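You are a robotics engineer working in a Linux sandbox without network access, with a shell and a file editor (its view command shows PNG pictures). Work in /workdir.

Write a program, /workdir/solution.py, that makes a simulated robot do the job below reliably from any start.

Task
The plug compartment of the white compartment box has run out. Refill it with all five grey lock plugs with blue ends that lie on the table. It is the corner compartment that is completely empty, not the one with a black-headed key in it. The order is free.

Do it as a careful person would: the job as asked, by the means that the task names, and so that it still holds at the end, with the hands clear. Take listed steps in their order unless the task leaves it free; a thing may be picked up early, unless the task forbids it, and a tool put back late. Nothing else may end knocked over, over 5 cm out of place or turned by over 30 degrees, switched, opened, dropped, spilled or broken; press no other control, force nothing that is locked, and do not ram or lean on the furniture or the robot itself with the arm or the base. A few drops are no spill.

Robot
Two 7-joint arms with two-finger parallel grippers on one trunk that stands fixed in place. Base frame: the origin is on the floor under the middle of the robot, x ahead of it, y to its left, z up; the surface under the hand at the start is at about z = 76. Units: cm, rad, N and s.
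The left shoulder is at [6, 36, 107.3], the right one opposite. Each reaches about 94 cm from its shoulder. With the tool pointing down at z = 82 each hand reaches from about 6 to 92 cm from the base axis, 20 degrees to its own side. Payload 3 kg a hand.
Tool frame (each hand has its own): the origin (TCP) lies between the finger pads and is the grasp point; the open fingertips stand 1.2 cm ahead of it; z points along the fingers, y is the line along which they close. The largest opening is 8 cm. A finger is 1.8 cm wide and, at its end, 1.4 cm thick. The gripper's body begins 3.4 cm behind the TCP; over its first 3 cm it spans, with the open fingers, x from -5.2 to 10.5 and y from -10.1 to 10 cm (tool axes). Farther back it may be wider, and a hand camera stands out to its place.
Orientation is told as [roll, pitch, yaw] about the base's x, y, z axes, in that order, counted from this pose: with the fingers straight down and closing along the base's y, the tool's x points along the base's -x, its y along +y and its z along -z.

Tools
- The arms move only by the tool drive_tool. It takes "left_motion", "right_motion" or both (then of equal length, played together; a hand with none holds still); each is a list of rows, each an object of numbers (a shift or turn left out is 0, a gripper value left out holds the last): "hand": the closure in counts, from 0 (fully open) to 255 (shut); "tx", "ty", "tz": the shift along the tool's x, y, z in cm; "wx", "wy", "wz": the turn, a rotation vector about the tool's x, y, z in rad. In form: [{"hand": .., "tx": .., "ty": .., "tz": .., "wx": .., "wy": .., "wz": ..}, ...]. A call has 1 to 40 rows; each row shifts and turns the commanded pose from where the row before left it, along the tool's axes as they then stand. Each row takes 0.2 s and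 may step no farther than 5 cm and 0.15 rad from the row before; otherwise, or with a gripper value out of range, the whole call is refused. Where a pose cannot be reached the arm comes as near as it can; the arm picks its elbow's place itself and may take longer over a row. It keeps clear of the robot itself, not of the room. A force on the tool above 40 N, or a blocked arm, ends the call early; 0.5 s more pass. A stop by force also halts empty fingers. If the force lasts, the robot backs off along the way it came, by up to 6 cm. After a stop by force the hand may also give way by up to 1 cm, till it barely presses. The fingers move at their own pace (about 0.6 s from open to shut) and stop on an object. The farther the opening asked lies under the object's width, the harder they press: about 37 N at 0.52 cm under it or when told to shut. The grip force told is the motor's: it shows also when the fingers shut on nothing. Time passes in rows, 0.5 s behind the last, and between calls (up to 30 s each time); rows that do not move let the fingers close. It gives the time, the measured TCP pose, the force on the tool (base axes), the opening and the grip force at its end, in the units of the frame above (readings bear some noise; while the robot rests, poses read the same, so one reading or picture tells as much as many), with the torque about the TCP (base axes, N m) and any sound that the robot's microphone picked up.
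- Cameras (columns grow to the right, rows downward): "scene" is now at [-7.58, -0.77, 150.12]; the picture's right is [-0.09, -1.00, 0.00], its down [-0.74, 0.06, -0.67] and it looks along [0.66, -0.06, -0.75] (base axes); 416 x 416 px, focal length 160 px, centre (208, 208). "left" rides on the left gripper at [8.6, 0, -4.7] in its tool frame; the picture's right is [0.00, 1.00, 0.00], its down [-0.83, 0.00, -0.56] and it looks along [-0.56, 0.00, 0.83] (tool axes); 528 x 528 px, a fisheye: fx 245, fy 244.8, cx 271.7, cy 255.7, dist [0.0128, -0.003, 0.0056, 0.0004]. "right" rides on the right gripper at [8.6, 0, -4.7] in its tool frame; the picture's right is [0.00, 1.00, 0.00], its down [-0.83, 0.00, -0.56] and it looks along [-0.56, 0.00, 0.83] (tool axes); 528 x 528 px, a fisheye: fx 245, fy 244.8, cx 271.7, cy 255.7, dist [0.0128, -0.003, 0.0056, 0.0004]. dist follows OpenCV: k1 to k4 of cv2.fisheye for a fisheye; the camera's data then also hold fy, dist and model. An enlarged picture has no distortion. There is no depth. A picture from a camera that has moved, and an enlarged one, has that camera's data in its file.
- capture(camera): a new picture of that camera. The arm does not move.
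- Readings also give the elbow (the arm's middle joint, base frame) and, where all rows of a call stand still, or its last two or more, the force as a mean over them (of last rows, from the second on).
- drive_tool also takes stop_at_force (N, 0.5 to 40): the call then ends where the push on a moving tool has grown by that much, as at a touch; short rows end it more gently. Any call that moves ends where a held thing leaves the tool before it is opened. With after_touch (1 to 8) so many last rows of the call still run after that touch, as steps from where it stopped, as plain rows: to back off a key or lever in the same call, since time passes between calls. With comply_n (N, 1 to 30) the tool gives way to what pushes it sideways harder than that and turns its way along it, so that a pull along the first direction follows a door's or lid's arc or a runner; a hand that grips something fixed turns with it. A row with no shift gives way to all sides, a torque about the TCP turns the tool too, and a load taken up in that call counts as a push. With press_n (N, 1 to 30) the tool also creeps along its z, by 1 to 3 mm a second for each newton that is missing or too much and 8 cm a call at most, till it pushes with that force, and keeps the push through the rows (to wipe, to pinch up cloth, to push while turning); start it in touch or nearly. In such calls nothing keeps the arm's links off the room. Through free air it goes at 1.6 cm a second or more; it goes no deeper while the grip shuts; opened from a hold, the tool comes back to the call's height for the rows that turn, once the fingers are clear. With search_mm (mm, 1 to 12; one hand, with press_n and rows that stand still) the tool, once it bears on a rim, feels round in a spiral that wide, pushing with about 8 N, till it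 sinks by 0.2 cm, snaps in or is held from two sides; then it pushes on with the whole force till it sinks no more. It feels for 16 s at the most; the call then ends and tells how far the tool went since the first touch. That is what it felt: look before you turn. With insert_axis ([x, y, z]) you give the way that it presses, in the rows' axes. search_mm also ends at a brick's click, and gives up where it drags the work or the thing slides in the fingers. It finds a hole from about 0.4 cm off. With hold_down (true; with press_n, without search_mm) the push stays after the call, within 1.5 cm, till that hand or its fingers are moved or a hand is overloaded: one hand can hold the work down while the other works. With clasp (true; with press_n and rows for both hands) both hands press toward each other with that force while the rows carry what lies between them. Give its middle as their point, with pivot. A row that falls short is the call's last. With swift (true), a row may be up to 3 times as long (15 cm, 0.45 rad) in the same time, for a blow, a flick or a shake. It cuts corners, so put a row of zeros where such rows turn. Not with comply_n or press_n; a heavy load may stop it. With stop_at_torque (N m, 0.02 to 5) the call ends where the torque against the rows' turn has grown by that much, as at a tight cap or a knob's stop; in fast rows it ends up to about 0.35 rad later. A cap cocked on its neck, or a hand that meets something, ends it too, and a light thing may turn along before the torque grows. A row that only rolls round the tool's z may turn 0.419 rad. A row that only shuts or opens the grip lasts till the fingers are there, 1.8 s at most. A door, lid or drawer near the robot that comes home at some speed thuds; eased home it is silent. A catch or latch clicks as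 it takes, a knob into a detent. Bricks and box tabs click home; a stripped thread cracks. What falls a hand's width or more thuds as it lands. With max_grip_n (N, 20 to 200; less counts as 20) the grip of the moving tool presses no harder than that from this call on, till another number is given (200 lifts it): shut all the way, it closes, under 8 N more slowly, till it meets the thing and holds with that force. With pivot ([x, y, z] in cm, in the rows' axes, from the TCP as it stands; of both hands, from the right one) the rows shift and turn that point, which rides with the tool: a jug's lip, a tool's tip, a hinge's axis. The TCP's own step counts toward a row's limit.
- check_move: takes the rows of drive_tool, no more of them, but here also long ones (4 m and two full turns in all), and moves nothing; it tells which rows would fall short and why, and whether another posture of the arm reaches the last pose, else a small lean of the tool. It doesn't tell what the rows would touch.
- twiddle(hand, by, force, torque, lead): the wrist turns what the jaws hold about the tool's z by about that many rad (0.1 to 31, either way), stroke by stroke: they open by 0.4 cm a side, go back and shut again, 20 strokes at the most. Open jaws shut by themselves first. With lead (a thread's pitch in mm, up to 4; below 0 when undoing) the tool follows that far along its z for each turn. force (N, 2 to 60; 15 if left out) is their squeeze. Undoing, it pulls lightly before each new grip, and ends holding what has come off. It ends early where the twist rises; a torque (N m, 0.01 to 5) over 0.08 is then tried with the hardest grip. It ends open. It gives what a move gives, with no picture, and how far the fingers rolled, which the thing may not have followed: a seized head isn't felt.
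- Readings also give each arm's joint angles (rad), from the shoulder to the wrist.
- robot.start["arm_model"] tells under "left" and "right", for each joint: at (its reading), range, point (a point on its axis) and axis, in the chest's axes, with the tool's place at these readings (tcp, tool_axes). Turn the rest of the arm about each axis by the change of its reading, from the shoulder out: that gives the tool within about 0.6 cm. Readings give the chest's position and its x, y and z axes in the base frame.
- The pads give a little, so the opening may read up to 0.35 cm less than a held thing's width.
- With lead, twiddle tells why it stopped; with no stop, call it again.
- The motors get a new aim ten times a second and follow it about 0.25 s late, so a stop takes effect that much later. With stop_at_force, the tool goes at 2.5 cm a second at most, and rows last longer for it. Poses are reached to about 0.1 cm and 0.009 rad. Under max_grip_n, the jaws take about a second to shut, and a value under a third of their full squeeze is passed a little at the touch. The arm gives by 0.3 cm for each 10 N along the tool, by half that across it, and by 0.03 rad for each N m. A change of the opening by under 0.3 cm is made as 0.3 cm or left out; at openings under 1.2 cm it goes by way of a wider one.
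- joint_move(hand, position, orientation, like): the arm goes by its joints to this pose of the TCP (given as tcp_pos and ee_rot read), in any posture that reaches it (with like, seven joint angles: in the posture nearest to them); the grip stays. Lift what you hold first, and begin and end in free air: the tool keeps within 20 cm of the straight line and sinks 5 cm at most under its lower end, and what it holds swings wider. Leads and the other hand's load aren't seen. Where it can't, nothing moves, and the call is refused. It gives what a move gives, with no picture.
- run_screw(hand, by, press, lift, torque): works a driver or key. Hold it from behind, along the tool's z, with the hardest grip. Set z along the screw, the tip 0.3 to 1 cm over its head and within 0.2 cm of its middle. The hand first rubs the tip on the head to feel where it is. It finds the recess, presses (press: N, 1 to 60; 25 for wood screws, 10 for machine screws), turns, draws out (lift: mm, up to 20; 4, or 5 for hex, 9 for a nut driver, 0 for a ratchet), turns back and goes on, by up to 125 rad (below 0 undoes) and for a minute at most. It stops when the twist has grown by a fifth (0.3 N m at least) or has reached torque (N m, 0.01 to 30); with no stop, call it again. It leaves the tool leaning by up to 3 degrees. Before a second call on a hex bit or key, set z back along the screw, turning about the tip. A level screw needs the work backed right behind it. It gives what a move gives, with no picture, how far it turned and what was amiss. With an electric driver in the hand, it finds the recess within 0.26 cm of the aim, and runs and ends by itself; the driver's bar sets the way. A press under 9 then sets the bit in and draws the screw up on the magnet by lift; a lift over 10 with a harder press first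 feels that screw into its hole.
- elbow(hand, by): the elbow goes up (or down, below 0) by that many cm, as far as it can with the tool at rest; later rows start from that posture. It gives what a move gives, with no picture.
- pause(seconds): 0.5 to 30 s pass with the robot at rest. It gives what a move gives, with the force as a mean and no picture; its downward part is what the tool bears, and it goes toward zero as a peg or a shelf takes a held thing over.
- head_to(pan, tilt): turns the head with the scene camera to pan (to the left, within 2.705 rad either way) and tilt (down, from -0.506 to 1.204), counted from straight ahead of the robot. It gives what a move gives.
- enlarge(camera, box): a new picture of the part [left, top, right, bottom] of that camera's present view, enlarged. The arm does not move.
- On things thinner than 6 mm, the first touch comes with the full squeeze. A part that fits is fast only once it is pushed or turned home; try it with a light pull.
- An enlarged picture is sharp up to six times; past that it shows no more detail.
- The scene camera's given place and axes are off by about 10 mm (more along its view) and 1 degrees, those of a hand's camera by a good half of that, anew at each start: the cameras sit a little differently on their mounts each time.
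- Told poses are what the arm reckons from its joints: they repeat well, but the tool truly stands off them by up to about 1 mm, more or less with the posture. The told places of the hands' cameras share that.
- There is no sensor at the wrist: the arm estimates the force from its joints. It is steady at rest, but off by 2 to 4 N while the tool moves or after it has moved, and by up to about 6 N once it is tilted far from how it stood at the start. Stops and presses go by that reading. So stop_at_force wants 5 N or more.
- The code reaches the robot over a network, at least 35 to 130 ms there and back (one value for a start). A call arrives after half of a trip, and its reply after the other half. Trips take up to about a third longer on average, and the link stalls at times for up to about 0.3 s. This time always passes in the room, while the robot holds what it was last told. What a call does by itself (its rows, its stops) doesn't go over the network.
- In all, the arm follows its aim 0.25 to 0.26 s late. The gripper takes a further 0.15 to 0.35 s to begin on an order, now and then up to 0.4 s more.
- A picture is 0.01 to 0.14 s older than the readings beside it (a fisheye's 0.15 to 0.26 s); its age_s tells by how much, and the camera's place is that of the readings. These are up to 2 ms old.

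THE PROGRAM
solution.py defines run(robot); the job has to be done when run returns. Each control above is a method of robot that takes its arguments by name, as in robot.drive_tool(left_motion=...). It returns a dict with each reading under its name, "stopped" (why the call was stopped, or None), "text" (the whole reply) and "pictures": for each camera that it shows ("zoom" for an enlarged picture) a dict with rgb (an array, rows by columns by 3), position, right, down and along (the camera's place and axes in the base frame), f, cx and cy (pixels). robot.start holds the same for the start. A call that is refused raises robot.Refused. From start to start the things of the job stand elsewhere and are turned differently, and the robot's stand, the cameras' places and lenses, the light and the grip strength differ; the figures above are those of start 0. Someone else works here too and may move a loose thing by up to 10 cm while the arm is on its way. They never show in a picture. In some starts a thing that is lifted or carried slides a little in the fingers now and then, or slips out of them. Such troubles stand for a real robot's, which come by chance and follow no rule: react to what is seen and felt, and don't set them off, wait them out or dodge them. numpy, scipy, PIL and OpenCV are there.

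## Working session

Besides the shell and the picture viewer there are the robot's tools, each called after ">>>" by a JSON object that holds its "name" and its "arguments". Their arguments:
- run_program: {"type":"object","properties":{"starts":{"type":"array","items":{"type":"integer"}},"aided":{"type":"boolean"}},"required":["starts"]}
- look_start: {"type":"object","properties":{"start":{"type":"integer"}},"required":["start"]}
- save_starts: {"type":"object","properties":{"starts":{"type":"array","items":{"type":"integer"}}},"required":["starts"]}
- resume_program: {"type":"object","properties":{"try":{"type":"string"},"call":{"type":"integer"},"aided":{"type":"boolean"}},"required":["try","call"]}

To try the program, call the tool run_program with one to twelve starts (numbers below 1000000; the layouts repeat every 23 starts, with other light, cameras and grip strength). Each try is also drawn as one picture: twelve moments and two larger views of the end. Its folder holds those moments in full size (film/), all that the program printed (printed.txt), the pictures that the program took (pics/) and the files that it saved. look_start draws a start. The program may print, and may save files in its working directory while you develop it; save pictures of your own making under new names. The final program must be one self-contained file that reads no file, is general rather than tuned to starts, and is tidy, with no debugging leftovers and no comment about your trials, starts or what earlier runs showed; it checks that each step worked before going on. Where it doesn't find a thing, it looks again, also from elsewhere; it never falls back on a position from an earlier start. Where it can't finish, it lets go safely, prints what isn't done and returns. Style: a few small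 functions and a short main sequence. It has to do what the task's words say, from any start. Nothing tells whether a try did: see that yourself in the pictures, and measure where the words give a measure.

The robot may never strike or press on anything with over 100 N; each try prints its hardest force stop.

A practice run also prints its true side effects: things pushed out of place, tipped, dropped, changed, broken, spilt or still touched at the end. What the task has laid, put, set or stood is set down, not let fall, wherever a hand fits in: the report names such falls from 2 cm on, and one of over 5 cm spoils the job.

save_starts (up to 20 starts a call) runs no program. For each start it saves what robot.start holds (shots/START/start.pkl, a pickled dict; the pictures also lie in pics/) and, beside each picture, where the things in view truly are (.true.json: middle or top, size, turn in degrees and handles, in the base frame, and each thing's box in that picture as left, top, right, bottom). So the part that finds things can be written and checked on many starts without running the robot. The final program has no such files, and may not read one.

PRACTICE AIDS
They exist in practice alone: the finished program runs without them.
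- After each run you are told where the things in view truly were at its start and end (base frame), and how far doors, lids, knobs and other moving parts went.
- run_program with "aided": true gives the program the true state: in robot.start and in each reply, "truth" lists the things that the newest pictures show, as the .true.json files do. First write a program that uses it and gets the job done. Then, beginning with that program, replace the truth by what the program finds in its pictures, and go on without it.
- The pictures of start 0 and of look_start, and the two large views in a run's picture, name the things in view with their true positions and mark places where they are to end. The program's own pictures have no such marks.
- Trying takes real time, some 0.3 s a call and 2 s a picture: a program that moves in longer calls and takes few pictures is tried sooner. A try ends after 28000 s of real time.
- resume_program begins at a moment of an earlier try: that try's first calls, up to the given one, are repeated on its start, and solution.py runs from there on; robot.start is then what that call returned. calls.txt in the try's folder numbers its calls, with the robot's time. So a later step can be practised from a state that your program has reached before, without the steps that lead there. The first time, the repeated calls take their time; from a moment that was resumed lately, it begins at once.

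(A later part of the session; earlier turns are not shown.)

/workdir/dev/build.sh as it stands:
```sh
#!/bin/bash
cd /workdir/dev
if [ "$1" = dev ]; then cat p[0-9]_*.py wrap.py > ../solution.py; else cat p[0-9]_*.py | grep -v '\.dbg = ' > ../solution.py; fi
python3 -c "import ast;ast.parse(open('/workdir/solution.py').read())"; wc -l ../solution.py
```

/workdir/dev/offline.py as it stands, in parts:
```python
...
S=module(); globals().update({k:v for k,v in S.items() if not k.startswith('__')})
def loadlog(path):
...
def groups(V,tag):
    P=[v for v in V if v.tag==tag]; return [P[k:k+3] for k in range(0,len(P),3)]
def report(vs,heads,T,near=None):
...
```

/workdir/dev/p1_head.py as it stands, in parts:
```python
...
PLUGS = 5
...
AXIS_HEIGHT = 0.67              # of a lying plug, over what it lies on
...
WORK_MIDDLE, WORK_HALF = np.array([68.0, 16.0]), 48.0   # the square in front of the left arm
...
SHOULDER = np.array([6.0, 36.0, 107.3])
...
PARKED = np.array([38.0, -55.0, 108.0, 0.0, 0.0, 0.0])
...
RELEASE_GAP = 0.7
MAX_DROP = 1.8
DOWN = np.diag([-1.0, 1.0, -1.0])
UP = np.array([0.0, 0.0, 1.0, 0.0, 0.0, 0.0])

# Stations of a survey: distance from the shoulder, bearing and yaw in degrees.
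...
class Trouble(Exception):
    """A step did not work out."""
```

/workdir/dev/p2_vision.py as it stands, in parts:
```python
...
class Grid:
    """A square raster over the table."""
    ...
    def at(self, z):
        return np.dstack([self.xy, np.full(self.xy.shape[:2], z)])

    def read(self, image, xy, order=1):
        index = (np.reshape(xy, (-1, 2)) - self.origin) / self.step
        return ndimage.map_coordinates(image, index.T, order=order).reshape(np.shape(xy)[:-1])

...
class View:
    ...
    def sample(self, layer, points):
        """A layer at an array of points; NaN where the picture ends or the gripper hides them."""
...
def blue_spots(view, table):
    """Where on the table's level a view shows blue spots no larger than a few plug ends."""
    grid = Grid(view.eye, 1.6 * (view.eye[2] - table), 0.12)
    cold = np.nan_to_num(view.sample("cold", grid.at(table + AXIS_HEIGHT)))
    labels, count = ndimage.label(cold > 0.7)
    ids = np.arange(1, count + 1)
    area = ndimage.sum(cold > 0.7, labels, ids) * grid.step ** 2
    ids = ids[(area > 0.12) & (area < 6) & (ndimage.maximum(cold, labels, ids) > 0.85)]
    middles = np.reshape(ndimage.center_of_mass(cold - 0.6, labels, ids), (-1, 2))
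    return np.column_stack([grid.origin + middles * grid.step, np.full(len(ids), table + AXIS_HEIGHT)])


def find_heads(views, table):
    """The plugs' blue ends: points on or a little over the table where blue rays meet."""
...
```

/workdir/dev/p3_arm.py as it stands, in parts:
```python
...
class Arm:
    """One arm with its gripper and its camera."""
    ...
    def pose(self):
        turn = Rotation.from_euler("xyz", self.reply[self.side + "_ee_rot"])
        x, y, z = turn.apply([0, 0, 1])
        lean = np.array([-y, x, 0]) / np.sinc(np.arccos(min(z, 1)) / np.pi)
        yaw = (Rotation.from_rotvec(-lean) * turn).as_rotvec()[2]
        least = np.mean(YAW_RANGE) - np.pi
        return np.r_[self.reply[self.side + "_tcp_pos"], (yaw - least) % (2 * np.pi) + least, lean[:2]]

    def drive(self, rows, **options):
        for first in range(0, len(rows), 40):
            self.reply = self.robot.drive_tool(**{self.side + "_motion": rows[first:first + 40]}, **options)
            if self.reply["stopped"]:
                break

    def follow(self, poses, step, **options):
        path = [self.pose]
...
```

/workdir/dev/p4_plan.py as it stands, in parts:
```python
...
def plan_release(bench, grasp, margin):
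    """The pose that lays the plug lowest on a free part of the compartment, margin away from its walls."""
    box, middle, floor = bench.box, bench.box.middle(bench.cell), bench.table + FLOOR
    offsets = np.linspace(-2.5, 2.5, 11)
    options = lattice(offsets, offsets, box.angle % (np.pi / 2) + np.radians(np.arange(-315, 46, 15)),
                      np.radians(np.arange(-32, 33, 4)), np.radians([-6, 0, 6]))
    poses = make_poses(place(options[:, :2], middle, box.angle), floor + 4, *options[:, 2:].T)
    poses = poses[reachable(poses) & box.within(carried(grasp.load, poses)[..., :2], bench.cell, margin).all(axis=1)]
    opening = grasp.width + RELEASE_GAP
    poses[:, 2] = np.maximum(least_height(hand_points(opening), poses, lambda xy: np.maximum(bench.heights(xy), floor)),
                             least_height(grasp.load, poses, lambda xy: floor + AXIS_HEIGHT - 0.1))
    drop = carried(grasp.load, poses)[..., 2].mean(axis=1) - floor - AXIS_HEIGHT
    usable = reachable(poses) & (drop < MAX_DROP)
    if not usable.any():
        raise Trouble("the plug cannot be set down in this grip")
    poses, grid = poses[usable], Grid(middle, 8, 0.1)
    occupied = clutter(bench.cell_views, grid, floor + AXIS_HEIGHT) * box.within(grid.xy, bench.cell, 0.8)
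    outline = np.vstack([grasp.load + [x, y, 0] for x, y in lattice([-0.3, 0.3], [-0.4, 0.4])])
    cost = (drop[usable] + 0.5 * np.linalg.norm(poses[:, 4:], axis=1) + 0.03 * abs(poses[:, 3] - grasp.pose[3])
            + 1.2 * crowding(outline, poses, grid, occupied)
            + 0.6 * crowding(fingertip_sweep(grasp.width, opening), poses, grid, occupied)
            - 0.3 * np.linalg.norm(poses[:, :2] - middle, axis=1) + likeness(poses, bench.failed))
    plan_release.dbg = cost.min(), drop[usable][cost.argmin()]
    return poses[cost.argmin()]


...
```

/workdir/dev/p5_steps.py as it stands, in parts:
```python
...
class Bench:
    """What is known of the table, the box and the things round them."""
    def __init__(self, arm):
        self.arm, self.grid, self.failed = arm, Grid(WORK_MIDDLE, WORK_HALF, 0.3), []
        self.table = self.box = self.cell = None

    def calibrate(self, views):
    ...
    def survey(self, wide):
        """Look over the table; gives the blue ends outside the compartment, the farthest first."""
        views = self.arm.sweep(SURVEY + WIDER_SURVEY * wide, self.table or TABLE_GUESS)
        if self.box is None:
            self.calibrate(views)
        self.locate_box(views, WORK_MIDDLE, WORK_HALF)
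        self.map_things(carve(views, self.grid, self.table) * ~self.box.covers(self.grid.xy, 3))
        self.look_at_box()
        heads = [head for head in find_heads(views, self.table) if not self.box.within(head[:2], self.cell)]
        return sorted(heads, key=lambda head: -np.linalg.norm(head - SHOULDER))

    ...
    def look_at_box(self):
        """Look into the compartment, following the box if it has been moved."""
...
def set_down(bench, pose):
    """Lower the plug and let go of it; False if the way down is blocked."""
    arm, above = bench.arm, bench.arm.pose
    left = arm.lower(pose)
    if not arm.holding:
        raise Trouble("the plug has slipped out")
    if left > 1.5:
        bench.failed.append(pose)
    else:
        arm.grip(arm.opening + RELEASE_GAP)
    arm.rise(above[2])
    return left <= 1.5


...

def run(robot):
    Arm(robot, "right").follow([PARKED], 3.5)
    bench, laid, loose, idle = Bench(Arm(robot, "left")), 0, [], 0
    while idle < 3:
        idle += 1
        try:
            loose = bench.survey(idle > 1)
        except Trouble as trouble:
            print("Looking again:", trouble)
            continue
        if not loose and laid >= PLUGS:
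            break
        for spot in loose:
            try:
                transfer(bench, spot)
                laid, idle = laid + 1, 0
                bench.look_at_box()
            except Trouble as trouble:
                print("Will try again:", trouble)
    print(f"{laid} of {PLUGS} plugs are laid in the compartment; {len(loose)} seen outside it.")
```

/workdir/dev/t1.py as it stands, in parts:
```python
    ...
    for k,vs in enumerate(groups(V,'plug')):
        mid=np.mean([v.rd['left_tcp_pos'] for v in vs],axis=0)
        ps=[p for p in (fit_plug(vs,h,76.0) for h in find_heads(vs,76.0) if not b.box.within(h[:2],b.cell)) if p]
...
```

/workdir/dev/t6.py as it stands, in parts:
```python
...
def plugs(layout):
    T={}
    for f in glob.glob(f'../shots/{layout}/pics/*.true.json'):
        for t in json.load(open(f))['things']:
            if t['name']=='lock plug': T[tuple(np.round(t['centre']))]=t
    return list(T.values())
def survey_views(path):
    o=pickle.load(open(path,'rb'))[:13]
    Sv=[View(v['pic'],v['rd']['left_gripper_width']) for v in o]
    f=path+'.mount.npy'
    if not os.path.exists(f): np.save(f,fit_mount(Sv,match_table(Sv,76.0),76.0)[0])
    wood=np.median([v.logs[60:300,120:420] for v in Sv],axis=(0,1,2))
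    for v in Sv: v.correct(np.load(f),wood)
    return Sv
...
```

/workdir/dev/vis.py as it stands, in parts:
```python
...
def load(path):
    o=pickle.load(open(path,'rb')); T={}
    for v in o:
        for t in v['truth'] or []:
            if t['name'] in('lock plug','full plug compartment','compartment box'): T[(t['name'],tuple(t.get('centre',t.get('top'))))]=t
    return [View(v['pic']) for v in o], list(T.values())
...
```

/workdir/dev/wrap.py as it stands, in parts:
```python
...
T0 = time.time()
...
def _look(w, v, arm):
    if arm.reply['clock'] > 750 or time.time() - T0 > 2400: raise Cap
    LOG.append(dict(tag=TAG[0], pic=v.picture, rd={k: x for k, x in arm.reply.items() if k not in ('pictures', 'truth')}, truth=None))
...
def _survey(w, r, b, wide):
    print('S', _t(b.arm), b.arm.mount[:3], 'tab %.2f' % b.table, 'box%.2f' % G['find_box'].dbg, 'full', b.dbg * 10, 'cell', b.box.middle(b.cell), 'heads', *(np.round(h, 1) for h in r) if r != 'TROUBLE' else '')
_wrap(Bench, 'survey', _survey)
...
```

```bash
cd /workdir/dev; ls ../runs; cat > t7.py <<'EOF'
from t6 import *
import offline
def mk(lo,pk,amin):
    def blue_spots(view, table):
        grid = Grid(view.eye, 1.6 * (view.eye[2] - table), 0.12)
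        cold = np.nan_to_num(view.sample("cold", grid.at(table + AXIS_HEIGHT)))
        labels, count = ndimage.label(cold > lo)
        ids = np.arange(1, count + 1)
        area = ndimage.sum(cold > lo, labels, ids) * grid.step ** 2
        ids = ids[(area > amin) & (area < 6) & (ndimage.maximum(cold, labels, ids) > pk)]
        middles = np.reshape(ndimage.center_of_mass(cold - lo+0.1, labels, ids), (-1, 2))
        return np.column_stack([grid.origin + middles * grid.step, np.full(len(ids), table + AXIS_HEIGHT)])
    return blue_spots
for d in sys.argv[1:]:
    if not os.path.exists(d+'/log.pkl'): continue
    st=int(d.split('start')[1]); 
    try: Sv=survey_views(d+'/log.pkl')
    except Exception as e: print(d,e); continue
    T=plugs(st%23); out=[]
    for par in [(0.7,0.85,0.12),(0.65,0.75,0.1),(0.6,0.68,0.1),(0.55,0.62,0.1)]:
        bs=mk(*par); offline.S['blue_spots']=bs
        H=find_heads(Sv,76.0)
        sp=[bs(v,76.0) for v in Sv]
        ns=[sum(any(np.linalg.norm(s[:2]-np.array(t['centre'][:2]))<2.3 for s in S_) for S_ in sp) for t in T]
        false=sum(not any(np.linalg.norm(s[:2]-np.array(t['centre'][:2]))<2.6 for t in T) for S_ in sp for s in S_)
        fh=sum(not any(np.linalg.norm(h[:2]-np.array(t['centre'][:2]))<2.3 for t in T) for h in H)
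        out.append(f'H{len(H)} fh{fh} min{min(ns)} fs{false}')
    print(d[8:],' | '.join(out))
EOF
time python3 t7.py ../runs/00[6-9]_start*
```

```text
003_start0
004_start0
005_start1
006_start19
006_start3
006_start7
006_start8
007_start22
007_start5
007_start8
008_start23
008_start24
009_start25
009_start27
009_start29
009_start30
009_start31
009_start47
007_start22 H5 fh1 min2 fs5 | H5 fh1 min2 fs7 | H5 fh1 min2 fs6 | H5 fh1 min3 fs6
007_start5 H5 fh0 min3 fs0 | H5 fh0 min4 fs0 | H5 fh0 min4 fs3 | H5 fh0 min5 fs0
007_start8 H5 fh0 min4 fs0 | H5 fh0 min4 fs2 | H5 fh0 min4 fs1 | H5 fh0 min4 fs4
008_start23 H5 fh0 min3 fs0 | H5 fh0 min5 fs0 | H5 fh0 min5 fs4 | H5 fh0 min5 fs1
008_start24 H5 fh0 min4 fs0 | H5 fh0 min5 fs2 | H5 fh0 min6 fs4 | H5 fh0 min6 fs6
009_start25 H5 fh0 min3 fs0 | H5 fh0 min4 fs3 | H5 fh0 min4 fs5 | H5 fh0 min4 fs1
009_start27 H5 fh0 min5 fs0 | H5 fh0 min6 fs1 | H5 fh0 min6 fs2 | H5 fh0 min6 fs3
009_start29 H5 fh0 min2 fs0 | H5 fh0 min3 fs0 | H5 fh0 min4 fs1 | H5 fh0 min4 fs1
009_start30 H4 fh0 min1 fs0 | H5 fh0 min2 fs1 | H5 fh0 min4 fs0 | H5 fh0 min4 fs6
009_start31 H5 fh0 min5 fs0 | H5 fh0 min5 fs1 | H5 fh0 min5 fs1 | H5 fh0 min5 fs2
009_start47 H5 fh0 min4 fs0 | H5 fh0 min5 fs5 | H5 fh0 min5 fs4 | H5 fh0 min6 fs6
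real	1m37.230s
user	1m36.836s
sys	0m2.089s
```

```bash
cd /workdir/dev; python3 - <<'EOF'
import re
s=open('p2_vision.py').read()
s=s.replace('''    labels, count = ndimage.label(cold > 0.7)
    ids = np.arange(1, count + 1)
    area = ndimage.sum(cold > 0.7, labels, ids) * grid.step ** 2
    ids = ids[(area > 0.12) & (area < 6) & (ndimage.maximum(cold, labels, ids) > 0.85)]
    middles = np.reshape(ndimage.center_of_mass(cold - 0.6, labels, ids), (-1, 2))
''','''    labels, count = ndimage.label(cold > 0.6)
    ids = np.arange(1, count + 1)
    area = ndimage.sum(cold > 0.6, labels, ids) * grid.step ** 2
    ids = ids[(area > 0.1) & (area < 6) & (ndimage.maximum(cold, labels, ids) > 0.68)]
    middles = np.reshape(ndimage.center_of_mass(cold - 0.55, labels, ids), (-1, 2))
''')
open('p2_vision.py','w').write(s)
EOF
cat > t8.py <<'EOF'
from t6 import *
for d in sys.argv[1:]:
    st=int(d.split('start')[1]); V,Sv=loadlog(d+'/log.pkl'); T=plugs(st%23)
    print(st)
    for g in groups(V,'plug'):
        near=np.mean([v.rd['left_tcp_pos'] for v in g],axis=0)
        print('  ',report(g,find_heads(g,76.0),T,near))
    print('   cell', [len([h for h in find_heads(g,76.0)]) for g in groups(V,'box')])
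EOF
time python3 t8.py ../runs/009_start*
```

```text
25
   (0.06 -0.08 z0.9 a0 s0.9/1.7)
   (0.02 -0.05 z0.8 a1 s1.0/1.5)
   (0.04 -0.01 z0.8 a-1 s0.9/1.3)
   (0.08 0.02 z0.7 a1 s1.0/1.5) (0.05 -0.03 z0.8 a1 s0.9/1.5)
   (0.00 -0.04 z0.7 a-0 s0.9/1.4)
   cell [1, 1, 2, 3, 4, 4, 5, 5]
27
   (-0.06 -0.23 z0.7 a1 s0.9/1.6)
   (-0.05 -0.11 z0.9 a0 s0.9/1.7)
   (-0.08 -0.09 z0.7 a0 s1.0/1.4) (-0.07 -0.13 z1.0 a-2 s1.0/1.6)
   (-0.10 -0.13 z0.8 a-1 s1.0/1.4) (-0.07 -0.08 z0.9 a0 s0.9/1.6)
   (-0.06 -0.08 z1.0 a0 s0.9/1.6)
   cell [2, 2, 2, 3, 4, 5, 5]
29
   (0.06 0.05 z0.9 a0 s0.9/1.1)
   (0.07 0.02 z0.8 a0 s0.9/1.6)
   (0.07 0.01 z1.1 a-0 s0.9/1.7)
   (0.08 0.02 z0.9 a1 s0.9/1.7)
   (0.02 0.01 z1.0 a-1 s0.9/1.5)
   cell [2, 2, 2, 3, 3, 3, 3]
30
   (0.05 -0.06 z1.0 a1 s0.9/1.4)
   (0.07 -0.13 z0.8 a-4 s1.0/1.2)
   (0.03 -0.07 z1.0 a-1 s0.9/1.7)
   (-0.03 0.03 z0.7 a-0 s0.9/1.5)
   (0.02 0.03 z0.9 a0 s0.9/1.5)
   cell [2, 2, 2, 3, 4, 4, 4, 5]
31
   (0.02 0.02 z1.0 a-1 s1.0/1.5)
   (0.02 -0.03 z1.0 a-1 s0.9/1.6) (0.02 -0.02 z1.0 a-0 s0.9/1.6)
   (0.02 -0.03 z1.0 a-0 s0.9/1.6)
   (0.05 -0.04 z0.8 a0 s1.0/1.5)
   (-0.02 -0.03 z1.1 a0 s1.0/1.6)
   cell [3, 3, 3, 3, 2, 2, 2]
47
   (0.00 0.06 z1.2 a0 s0.9/1.5)
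   (-0.00 0.06 z0.9 a-1 s1.0/1.4)
   (-0.02 0.02 z0.7 a-1 s0.9/1.3)
   (-0.02 0.06 z0.8 a-0 s0.9/1.4)
   (0.02 0.05 z0.9 a-1 s0.9/1.5)
   cell [2, 2, 3, 3, 3, 3, 4]
real	0m29.342s
user	0m25.699s
sys	0m2.172s
```

```bash
cd /workdir/dev; ls ../shots | tr '\n' ' '; python3 - <<'EOF'
from t6 import *
for L in range(23):
    T={}
    for f in glob.glob(f'../shots/{L}/pics/*.true.json'):
        for t in json.load(open(f))['things']:
            T[(t['name'],)+tuple(np.round(t.get('centre',t.get('top',[0,0,0]))))]=t
    P=[np.array(t['centre']) for t in T.values() if t['name']=='lock plug']
    B=[t for t in T.values() if 'box' in t['name']]
    st=pickle.load(open(f'../shots/{L}/start.pkl','rb'))
    print(L,len(P),'z%.2f'%P[0][2],'dmax %.0f'%max(np.linalg.norm(p[:2]-SHOULDER[:2]) for p in P),'x%.0f..%.0f y%.0f..%.0f'%(min(p[0] for p in P),max(p[0] for p in P),min(p[1] for p in P),max(p[1] for p in P)),[np.round(b['centre'][:2]) for b in B], st['chest position'])
EOF
```

```text
0 1 10 11 12 13 14 15 16 17 18 19 2 20 21 22 3 4 5 6 7 8 9 0 5 z76.70 dmax 82 x47..86 y-8..18 [] [0.02, 0.02, 107.3]
1 5 z76.70 dmax 86 x53..91 y-9..25 [] [0.01, -0.01, 107.31]
2 5 z76.70 dmax 70 x51..74 y-8..20 [] [0.0, -0.0, 107.28]
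3 5 z76.70 dmax 86 x47..92 y9..26 [] [-0.0, 0.01, 107.3]
4 5 z76.70 dmax 73 x47..76 y-5..19 [] [0.03, 0.0, 107.31]
5 5 z76.70 dmax 86 x54..92 y-8..35 [] [0.01, 0.01, 107.3]
6 5 z76.70 dmax 86 x44..91 y-2..28 [] [0.01, 0.01, 107.3]
7 5 z76.70 dmax 87 x47..92 y-14..23 [] [-0.0, -0.01, 107.31]
8 5 z76.70 dmax 84 x52..89 y3..30 [] [0.0, 0.02, 107.3]
9 5 z76.70 dmax 81 x52..87 y-2..27 [] [0.02, -0.01, 107.3]
10 5 z76.70 dmax 87 x47..92 y-7..24 [] [-0.0, -0.0, 107.31]
11 5 z76.70 dmax 85 x48..90 y3..51 [array([77.,  6.])] [0.01, 0.01, 107.3]
12 5 z76.70 dmax 73 x46..76 y-9..30 [] [0.0, -0.01, 107.3]
13 5 z76.70 dmax 80 x49..85 y-12..23 [] [0.01, -0.01, 107.3]
14 5 z76.70 dmax 87 x53..93 y2..32 [] [0.01, 0.0, 107.31]
15 5 z76.70 dmax 86 x48..92 y0..41 [] [-0.01, 0.01, 107.29]
16 5 z76.70 dmax 83 x52..87 y1..21 [array([77., -4.])] [-0.01, 0.0, 107.29]
17 5 z76.70 dmax 87 x51..91 y-10..17 [] [0.01, 0.02, 107.29]
18 5 z76.70 dmax 86 x47..91 y-0..30 [] [0.0, 0.01, 107.3]
19 5 z76.70 dmax 86 x51..92 y-4..28 [] [0.0, -0.01, 107.3]
20 5 z76.70 dmax 81 x55..87 y-1..28 [] [0.01, 0.01, 107.29]
21 5 z76.70 dmax 81 x50..84 y2..18 [] [0.01, 0.01, 107.29]
22 4 z76.70 dmax 88 x46..93 y-7..29 [] [0.01, 0.02, 107.3]
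```

```bash
cd /workdir/dev; python3 - <<'EOF'
s=open('p4_plan.py').read()
s=s.replace("cost = (drop[usable] + 0.5 * np.linalg.norm(poses[:, 4:], axis=1) + 0.03 * abs(poses[:, 3] - grasp.pose[3])",
            "cost = (1.5 * drop[usable] + 0.5 * np.linalg.norm(poses[:, 4:], axis=1) + 0.03 * abs(poses[:, 3] - grasp.pose[3])")
open('p4_plan.py','w').write(s)

s=open('p3_arm.py').read()
s=s.replace('''            self.reply = self.robot.drive_tool(**{self.side + "_motion": rows[first:first + 40]}, **options)
''','''            try:
                self.reply = self.robot.drive_tool(**{self.side + "_motion": rows[first:first + 40]}, **options)
            except self.robot.Refused as refusal:
                raise Trouble(f"a move was refused: {refusal}") from None
''')
open('p3_arm.py','w').write(s)

s=open('p1_head.py').read()
s=s.replace('''MAX_DROP = 1.8
''','''MAX_DROP = 1.8
MAX_PILE = 1.7                          # what may lie under a plug that is let go
MAX_ROUNDS, MAX_IDLE_ROUNDS = 10, 4
''')
open('p1_head.py','w').write(s)

s=open('p5_steps.py').read()
s=s.replace('''        self.arm, self.grid, self.failed = arm, Grid(WORK_MIDDLE, WORK_HALF, 0.3), []
        self.table = self.box = self.cell = None
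''','''        self.arm, self.grid = arm, Grid(WORK_MIDDLE, WORK_HALF, 0.3)
        self.table = self.bare = None                   # the table's height and a bare spot on it
        self.box = self.cell = self.cell_views = None   # the box, its plug compartment and views into that
        self.things = self.tall = self.busy = None      # height maps of the other things
        self.loose = None                               # the blue ends outside the compartment
        self.failed, self.laid = [], 0                  # the poses that did not work, the plugs set down
''')
s=s.replace('''        """Look over the table; gives the blue ends outside the compartment, the farthest first."""
        views''','''        """Look over the table for the box, the other things and the loose plugs, the farthest first."""
        self.loose = None
        views''')
s=s.replace('''        return sorted(heads, key=lambda head: -np.linalg.norm(head - SHOULDER))''','''        self.loose = sorted(heads, key=lambda head: -np.linalg.norm(head - SHOULDER))''')
s=s.replace("if left > 1.5:","if left > MAX_PILE:").replace("return left <= 1.5","return left <= MAX_PILE")
i=s.index('def run(robot):')
s=s[:i].rstrip('\n')+'''
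    bench.laid += 1
    bench.look_at_box()


def attempt(step, *arguments):
    """Run a step, and tell if it does not work out; the next round looks anew."""
    try:
        step(*arguments)
    except Trouble as trouble:
        print(f"The step '{step.__name__}' failed: {trouble}.")


def report(bench):
    if bench.loose == [] and bench.laid >= PLUGS:
        print(f"Done: all {PLUGS} plugs are in the compartment.")
    elif bench.loose == []:
        print(f"Not confirmed: {bench.laid} of {PLUGS} plugs were set down, and no other is seen outside.")
    elif bench.loose:
        print(f"Not done: {bench.laid} of {PLUGS} plugs were set down; the last survey still showed plugs near",
              [np.round(head[:2]).tolist() for head in bench.loose])
    else:
        print(f"Not confirmed: {bench.laid} of {PLUGS} plugs were set down, and the last survey failed.")


def run(robot):
    attempt(Arm(robot, "right").move, PARKED)
    bench, wide, idle = Bench(Arm(robot, "left")), False, 0
    for _ in range(MAX_ROUNDS):
        laid_before = bench.laid
        attempt(bench.survey, wide)
        if bench.loose == [] and (wide or bench.laid >= PLUGS):
            break
        for spot in bench.loose or []:
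            attempt(transfer, bench, spot)
        wide = wide or not bench.loose
        idle = 0 if bench.laid > laid_before else idle + 1
        if idle == MAX_IDLE_ROUNDS:
            break
    report(bench)
'''
open('p5_steps.py','w').write(s)

s=open('wrap.py').read()
s=s.replace("*(np.round(h, 1) for h in r) if r != 'TROUBLE' else '')","*(np.round(h, 1) for h in b.loose or []))")
s=s.replace("> 750 or time.time() - T0 > 2400","> 1000 or time.time() - T0 > 3300")
open('wrap.py','w').write(s)
EOF
./build.sh dev; tail -75 p5_steps.py; awk 'length>120{print FILENAME": "FNR": "length}' p*.py
```

```text
897 ../solution.py
    for attempt in range(4):
        pose = plan_release(bench, grasp, 0.6 + 0.4 * attempt)
        carry(bench, grasp, pose)
        if (attempt > 0 or box_is_there(bench.arm.look(), bench.box)) and set_down(bench, pose):
            return
        bench.look_at_box()
    raise Trouble("the way into the compartment is blocked")


def lay_aside(bench, grasp):
    """Set the plug down on the bare table, where it can be taken anew."""
    arm = bench.arm
    try:
        carry(bench, grasp, np.r_[bench.bare, 0, grasp.pose[3], 0, 0])
    finally:
        if arm.holding:
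            arm.lower(arm.pose + (bench.table + FINGERTIP + 0.15 - arm.pose[2]) * UP)
            arm.grip(arm.opening + RELEASE_GAP)


def transfer(bench, spot):
    """Bring one plug into the compartment; whatever happens, end with the hand empty and raised."""
    arm = bench.arm
    try:
        plug, views = inspect(bench, spot)
        bench.map_things(bench.things * (np.linalg.norm(bench.grid.xy - plug.centre[:2], axis=2) > 2.5))
        grasp = plan_grasp(bench, plug, views)
        pick(bench, plug, grasp)
        try:
            lay_in_compartment(bench, grasp)
        finally:
            if arm.holding:
                lay_aside(bench, grasp)
    finally:
        arm.rise(bench.table + LOOK_HEIGHT)
        arm.grip(FULL_OPENING)
    bench.laid += 1
    bench.look_at_box()


def attempt(step, *arguments):
    """Run a step, and tell if it does not work out; the next round looks anew."""
    try:
        step(*arguments)
    except Trouble as trouble:
        print(f"The step '{step.__name__}' failed: {trouble}.")


def report(bench):
    if bench.loose == [] and bench.laid >= PLUGS:
        print(f"Done: all {PLUGS} plugs are in the compartment.")
    elif bench.loose == []:
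        print(f"Not confirmed: {bench.laid} of {PLUGS} plugs were set down, and no other is seen outside.")
    elif bench.loose:
        print(f"Not done: {bench.laid} of {PLUGS} plugs were set down; the last survey still showed plugs near",
              [np.round(head[:2]).tolist() for head in bench.loose])
    else:
        print(f"Not confirmed: {bench.laid} of {PLUGS} plugs were set down, and the last survey failed.")


def run(robot):
    attempt(Arm(robot, "right").move, PARKED)
    bench, wide, idle = Bench(Arm(robot, "left")), False, 0
    for _ in range(MAX_ROUNDS):
        laid_before = bench.laid
        attempt(bench.survey, wide)
        if bench.loose == [] and (wide or bench.laid >= PLUGS):
            break
        for spot in bench.loose or []:
            attempt(transfer, bench, spot)
        wide = wide or not bench.loose
        idle = 0 if bench.laid > laid_before else idle + 1
        if idle == MAX_IDLE_ROUNDS:
            break
    report(bench)
```

```bash
cd /workdir/dev; sed -i 's/for attempt in range(4):/for setbacks in range(4):/; s/0.6 + 0.4 \* attempt)/0.6 + 0.4 * setbacks)/; s/if (attempt > 0 or box_is_there/if (setbacks > 0 or box_is_there/' p5_steps.py; grep -n setbacks p5_steps.py; ./build.sh dev
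```

```text
150:    for setbacks in range(4):
151:        pose = plan_release(bench, grasp, 0.6 + 0.4 * setbacks)
153:        if (setbacks > 0 or box_is_there(bench.arm.look(), bench.box)) and set_down(bench, pose):
897 ../solution.py
```

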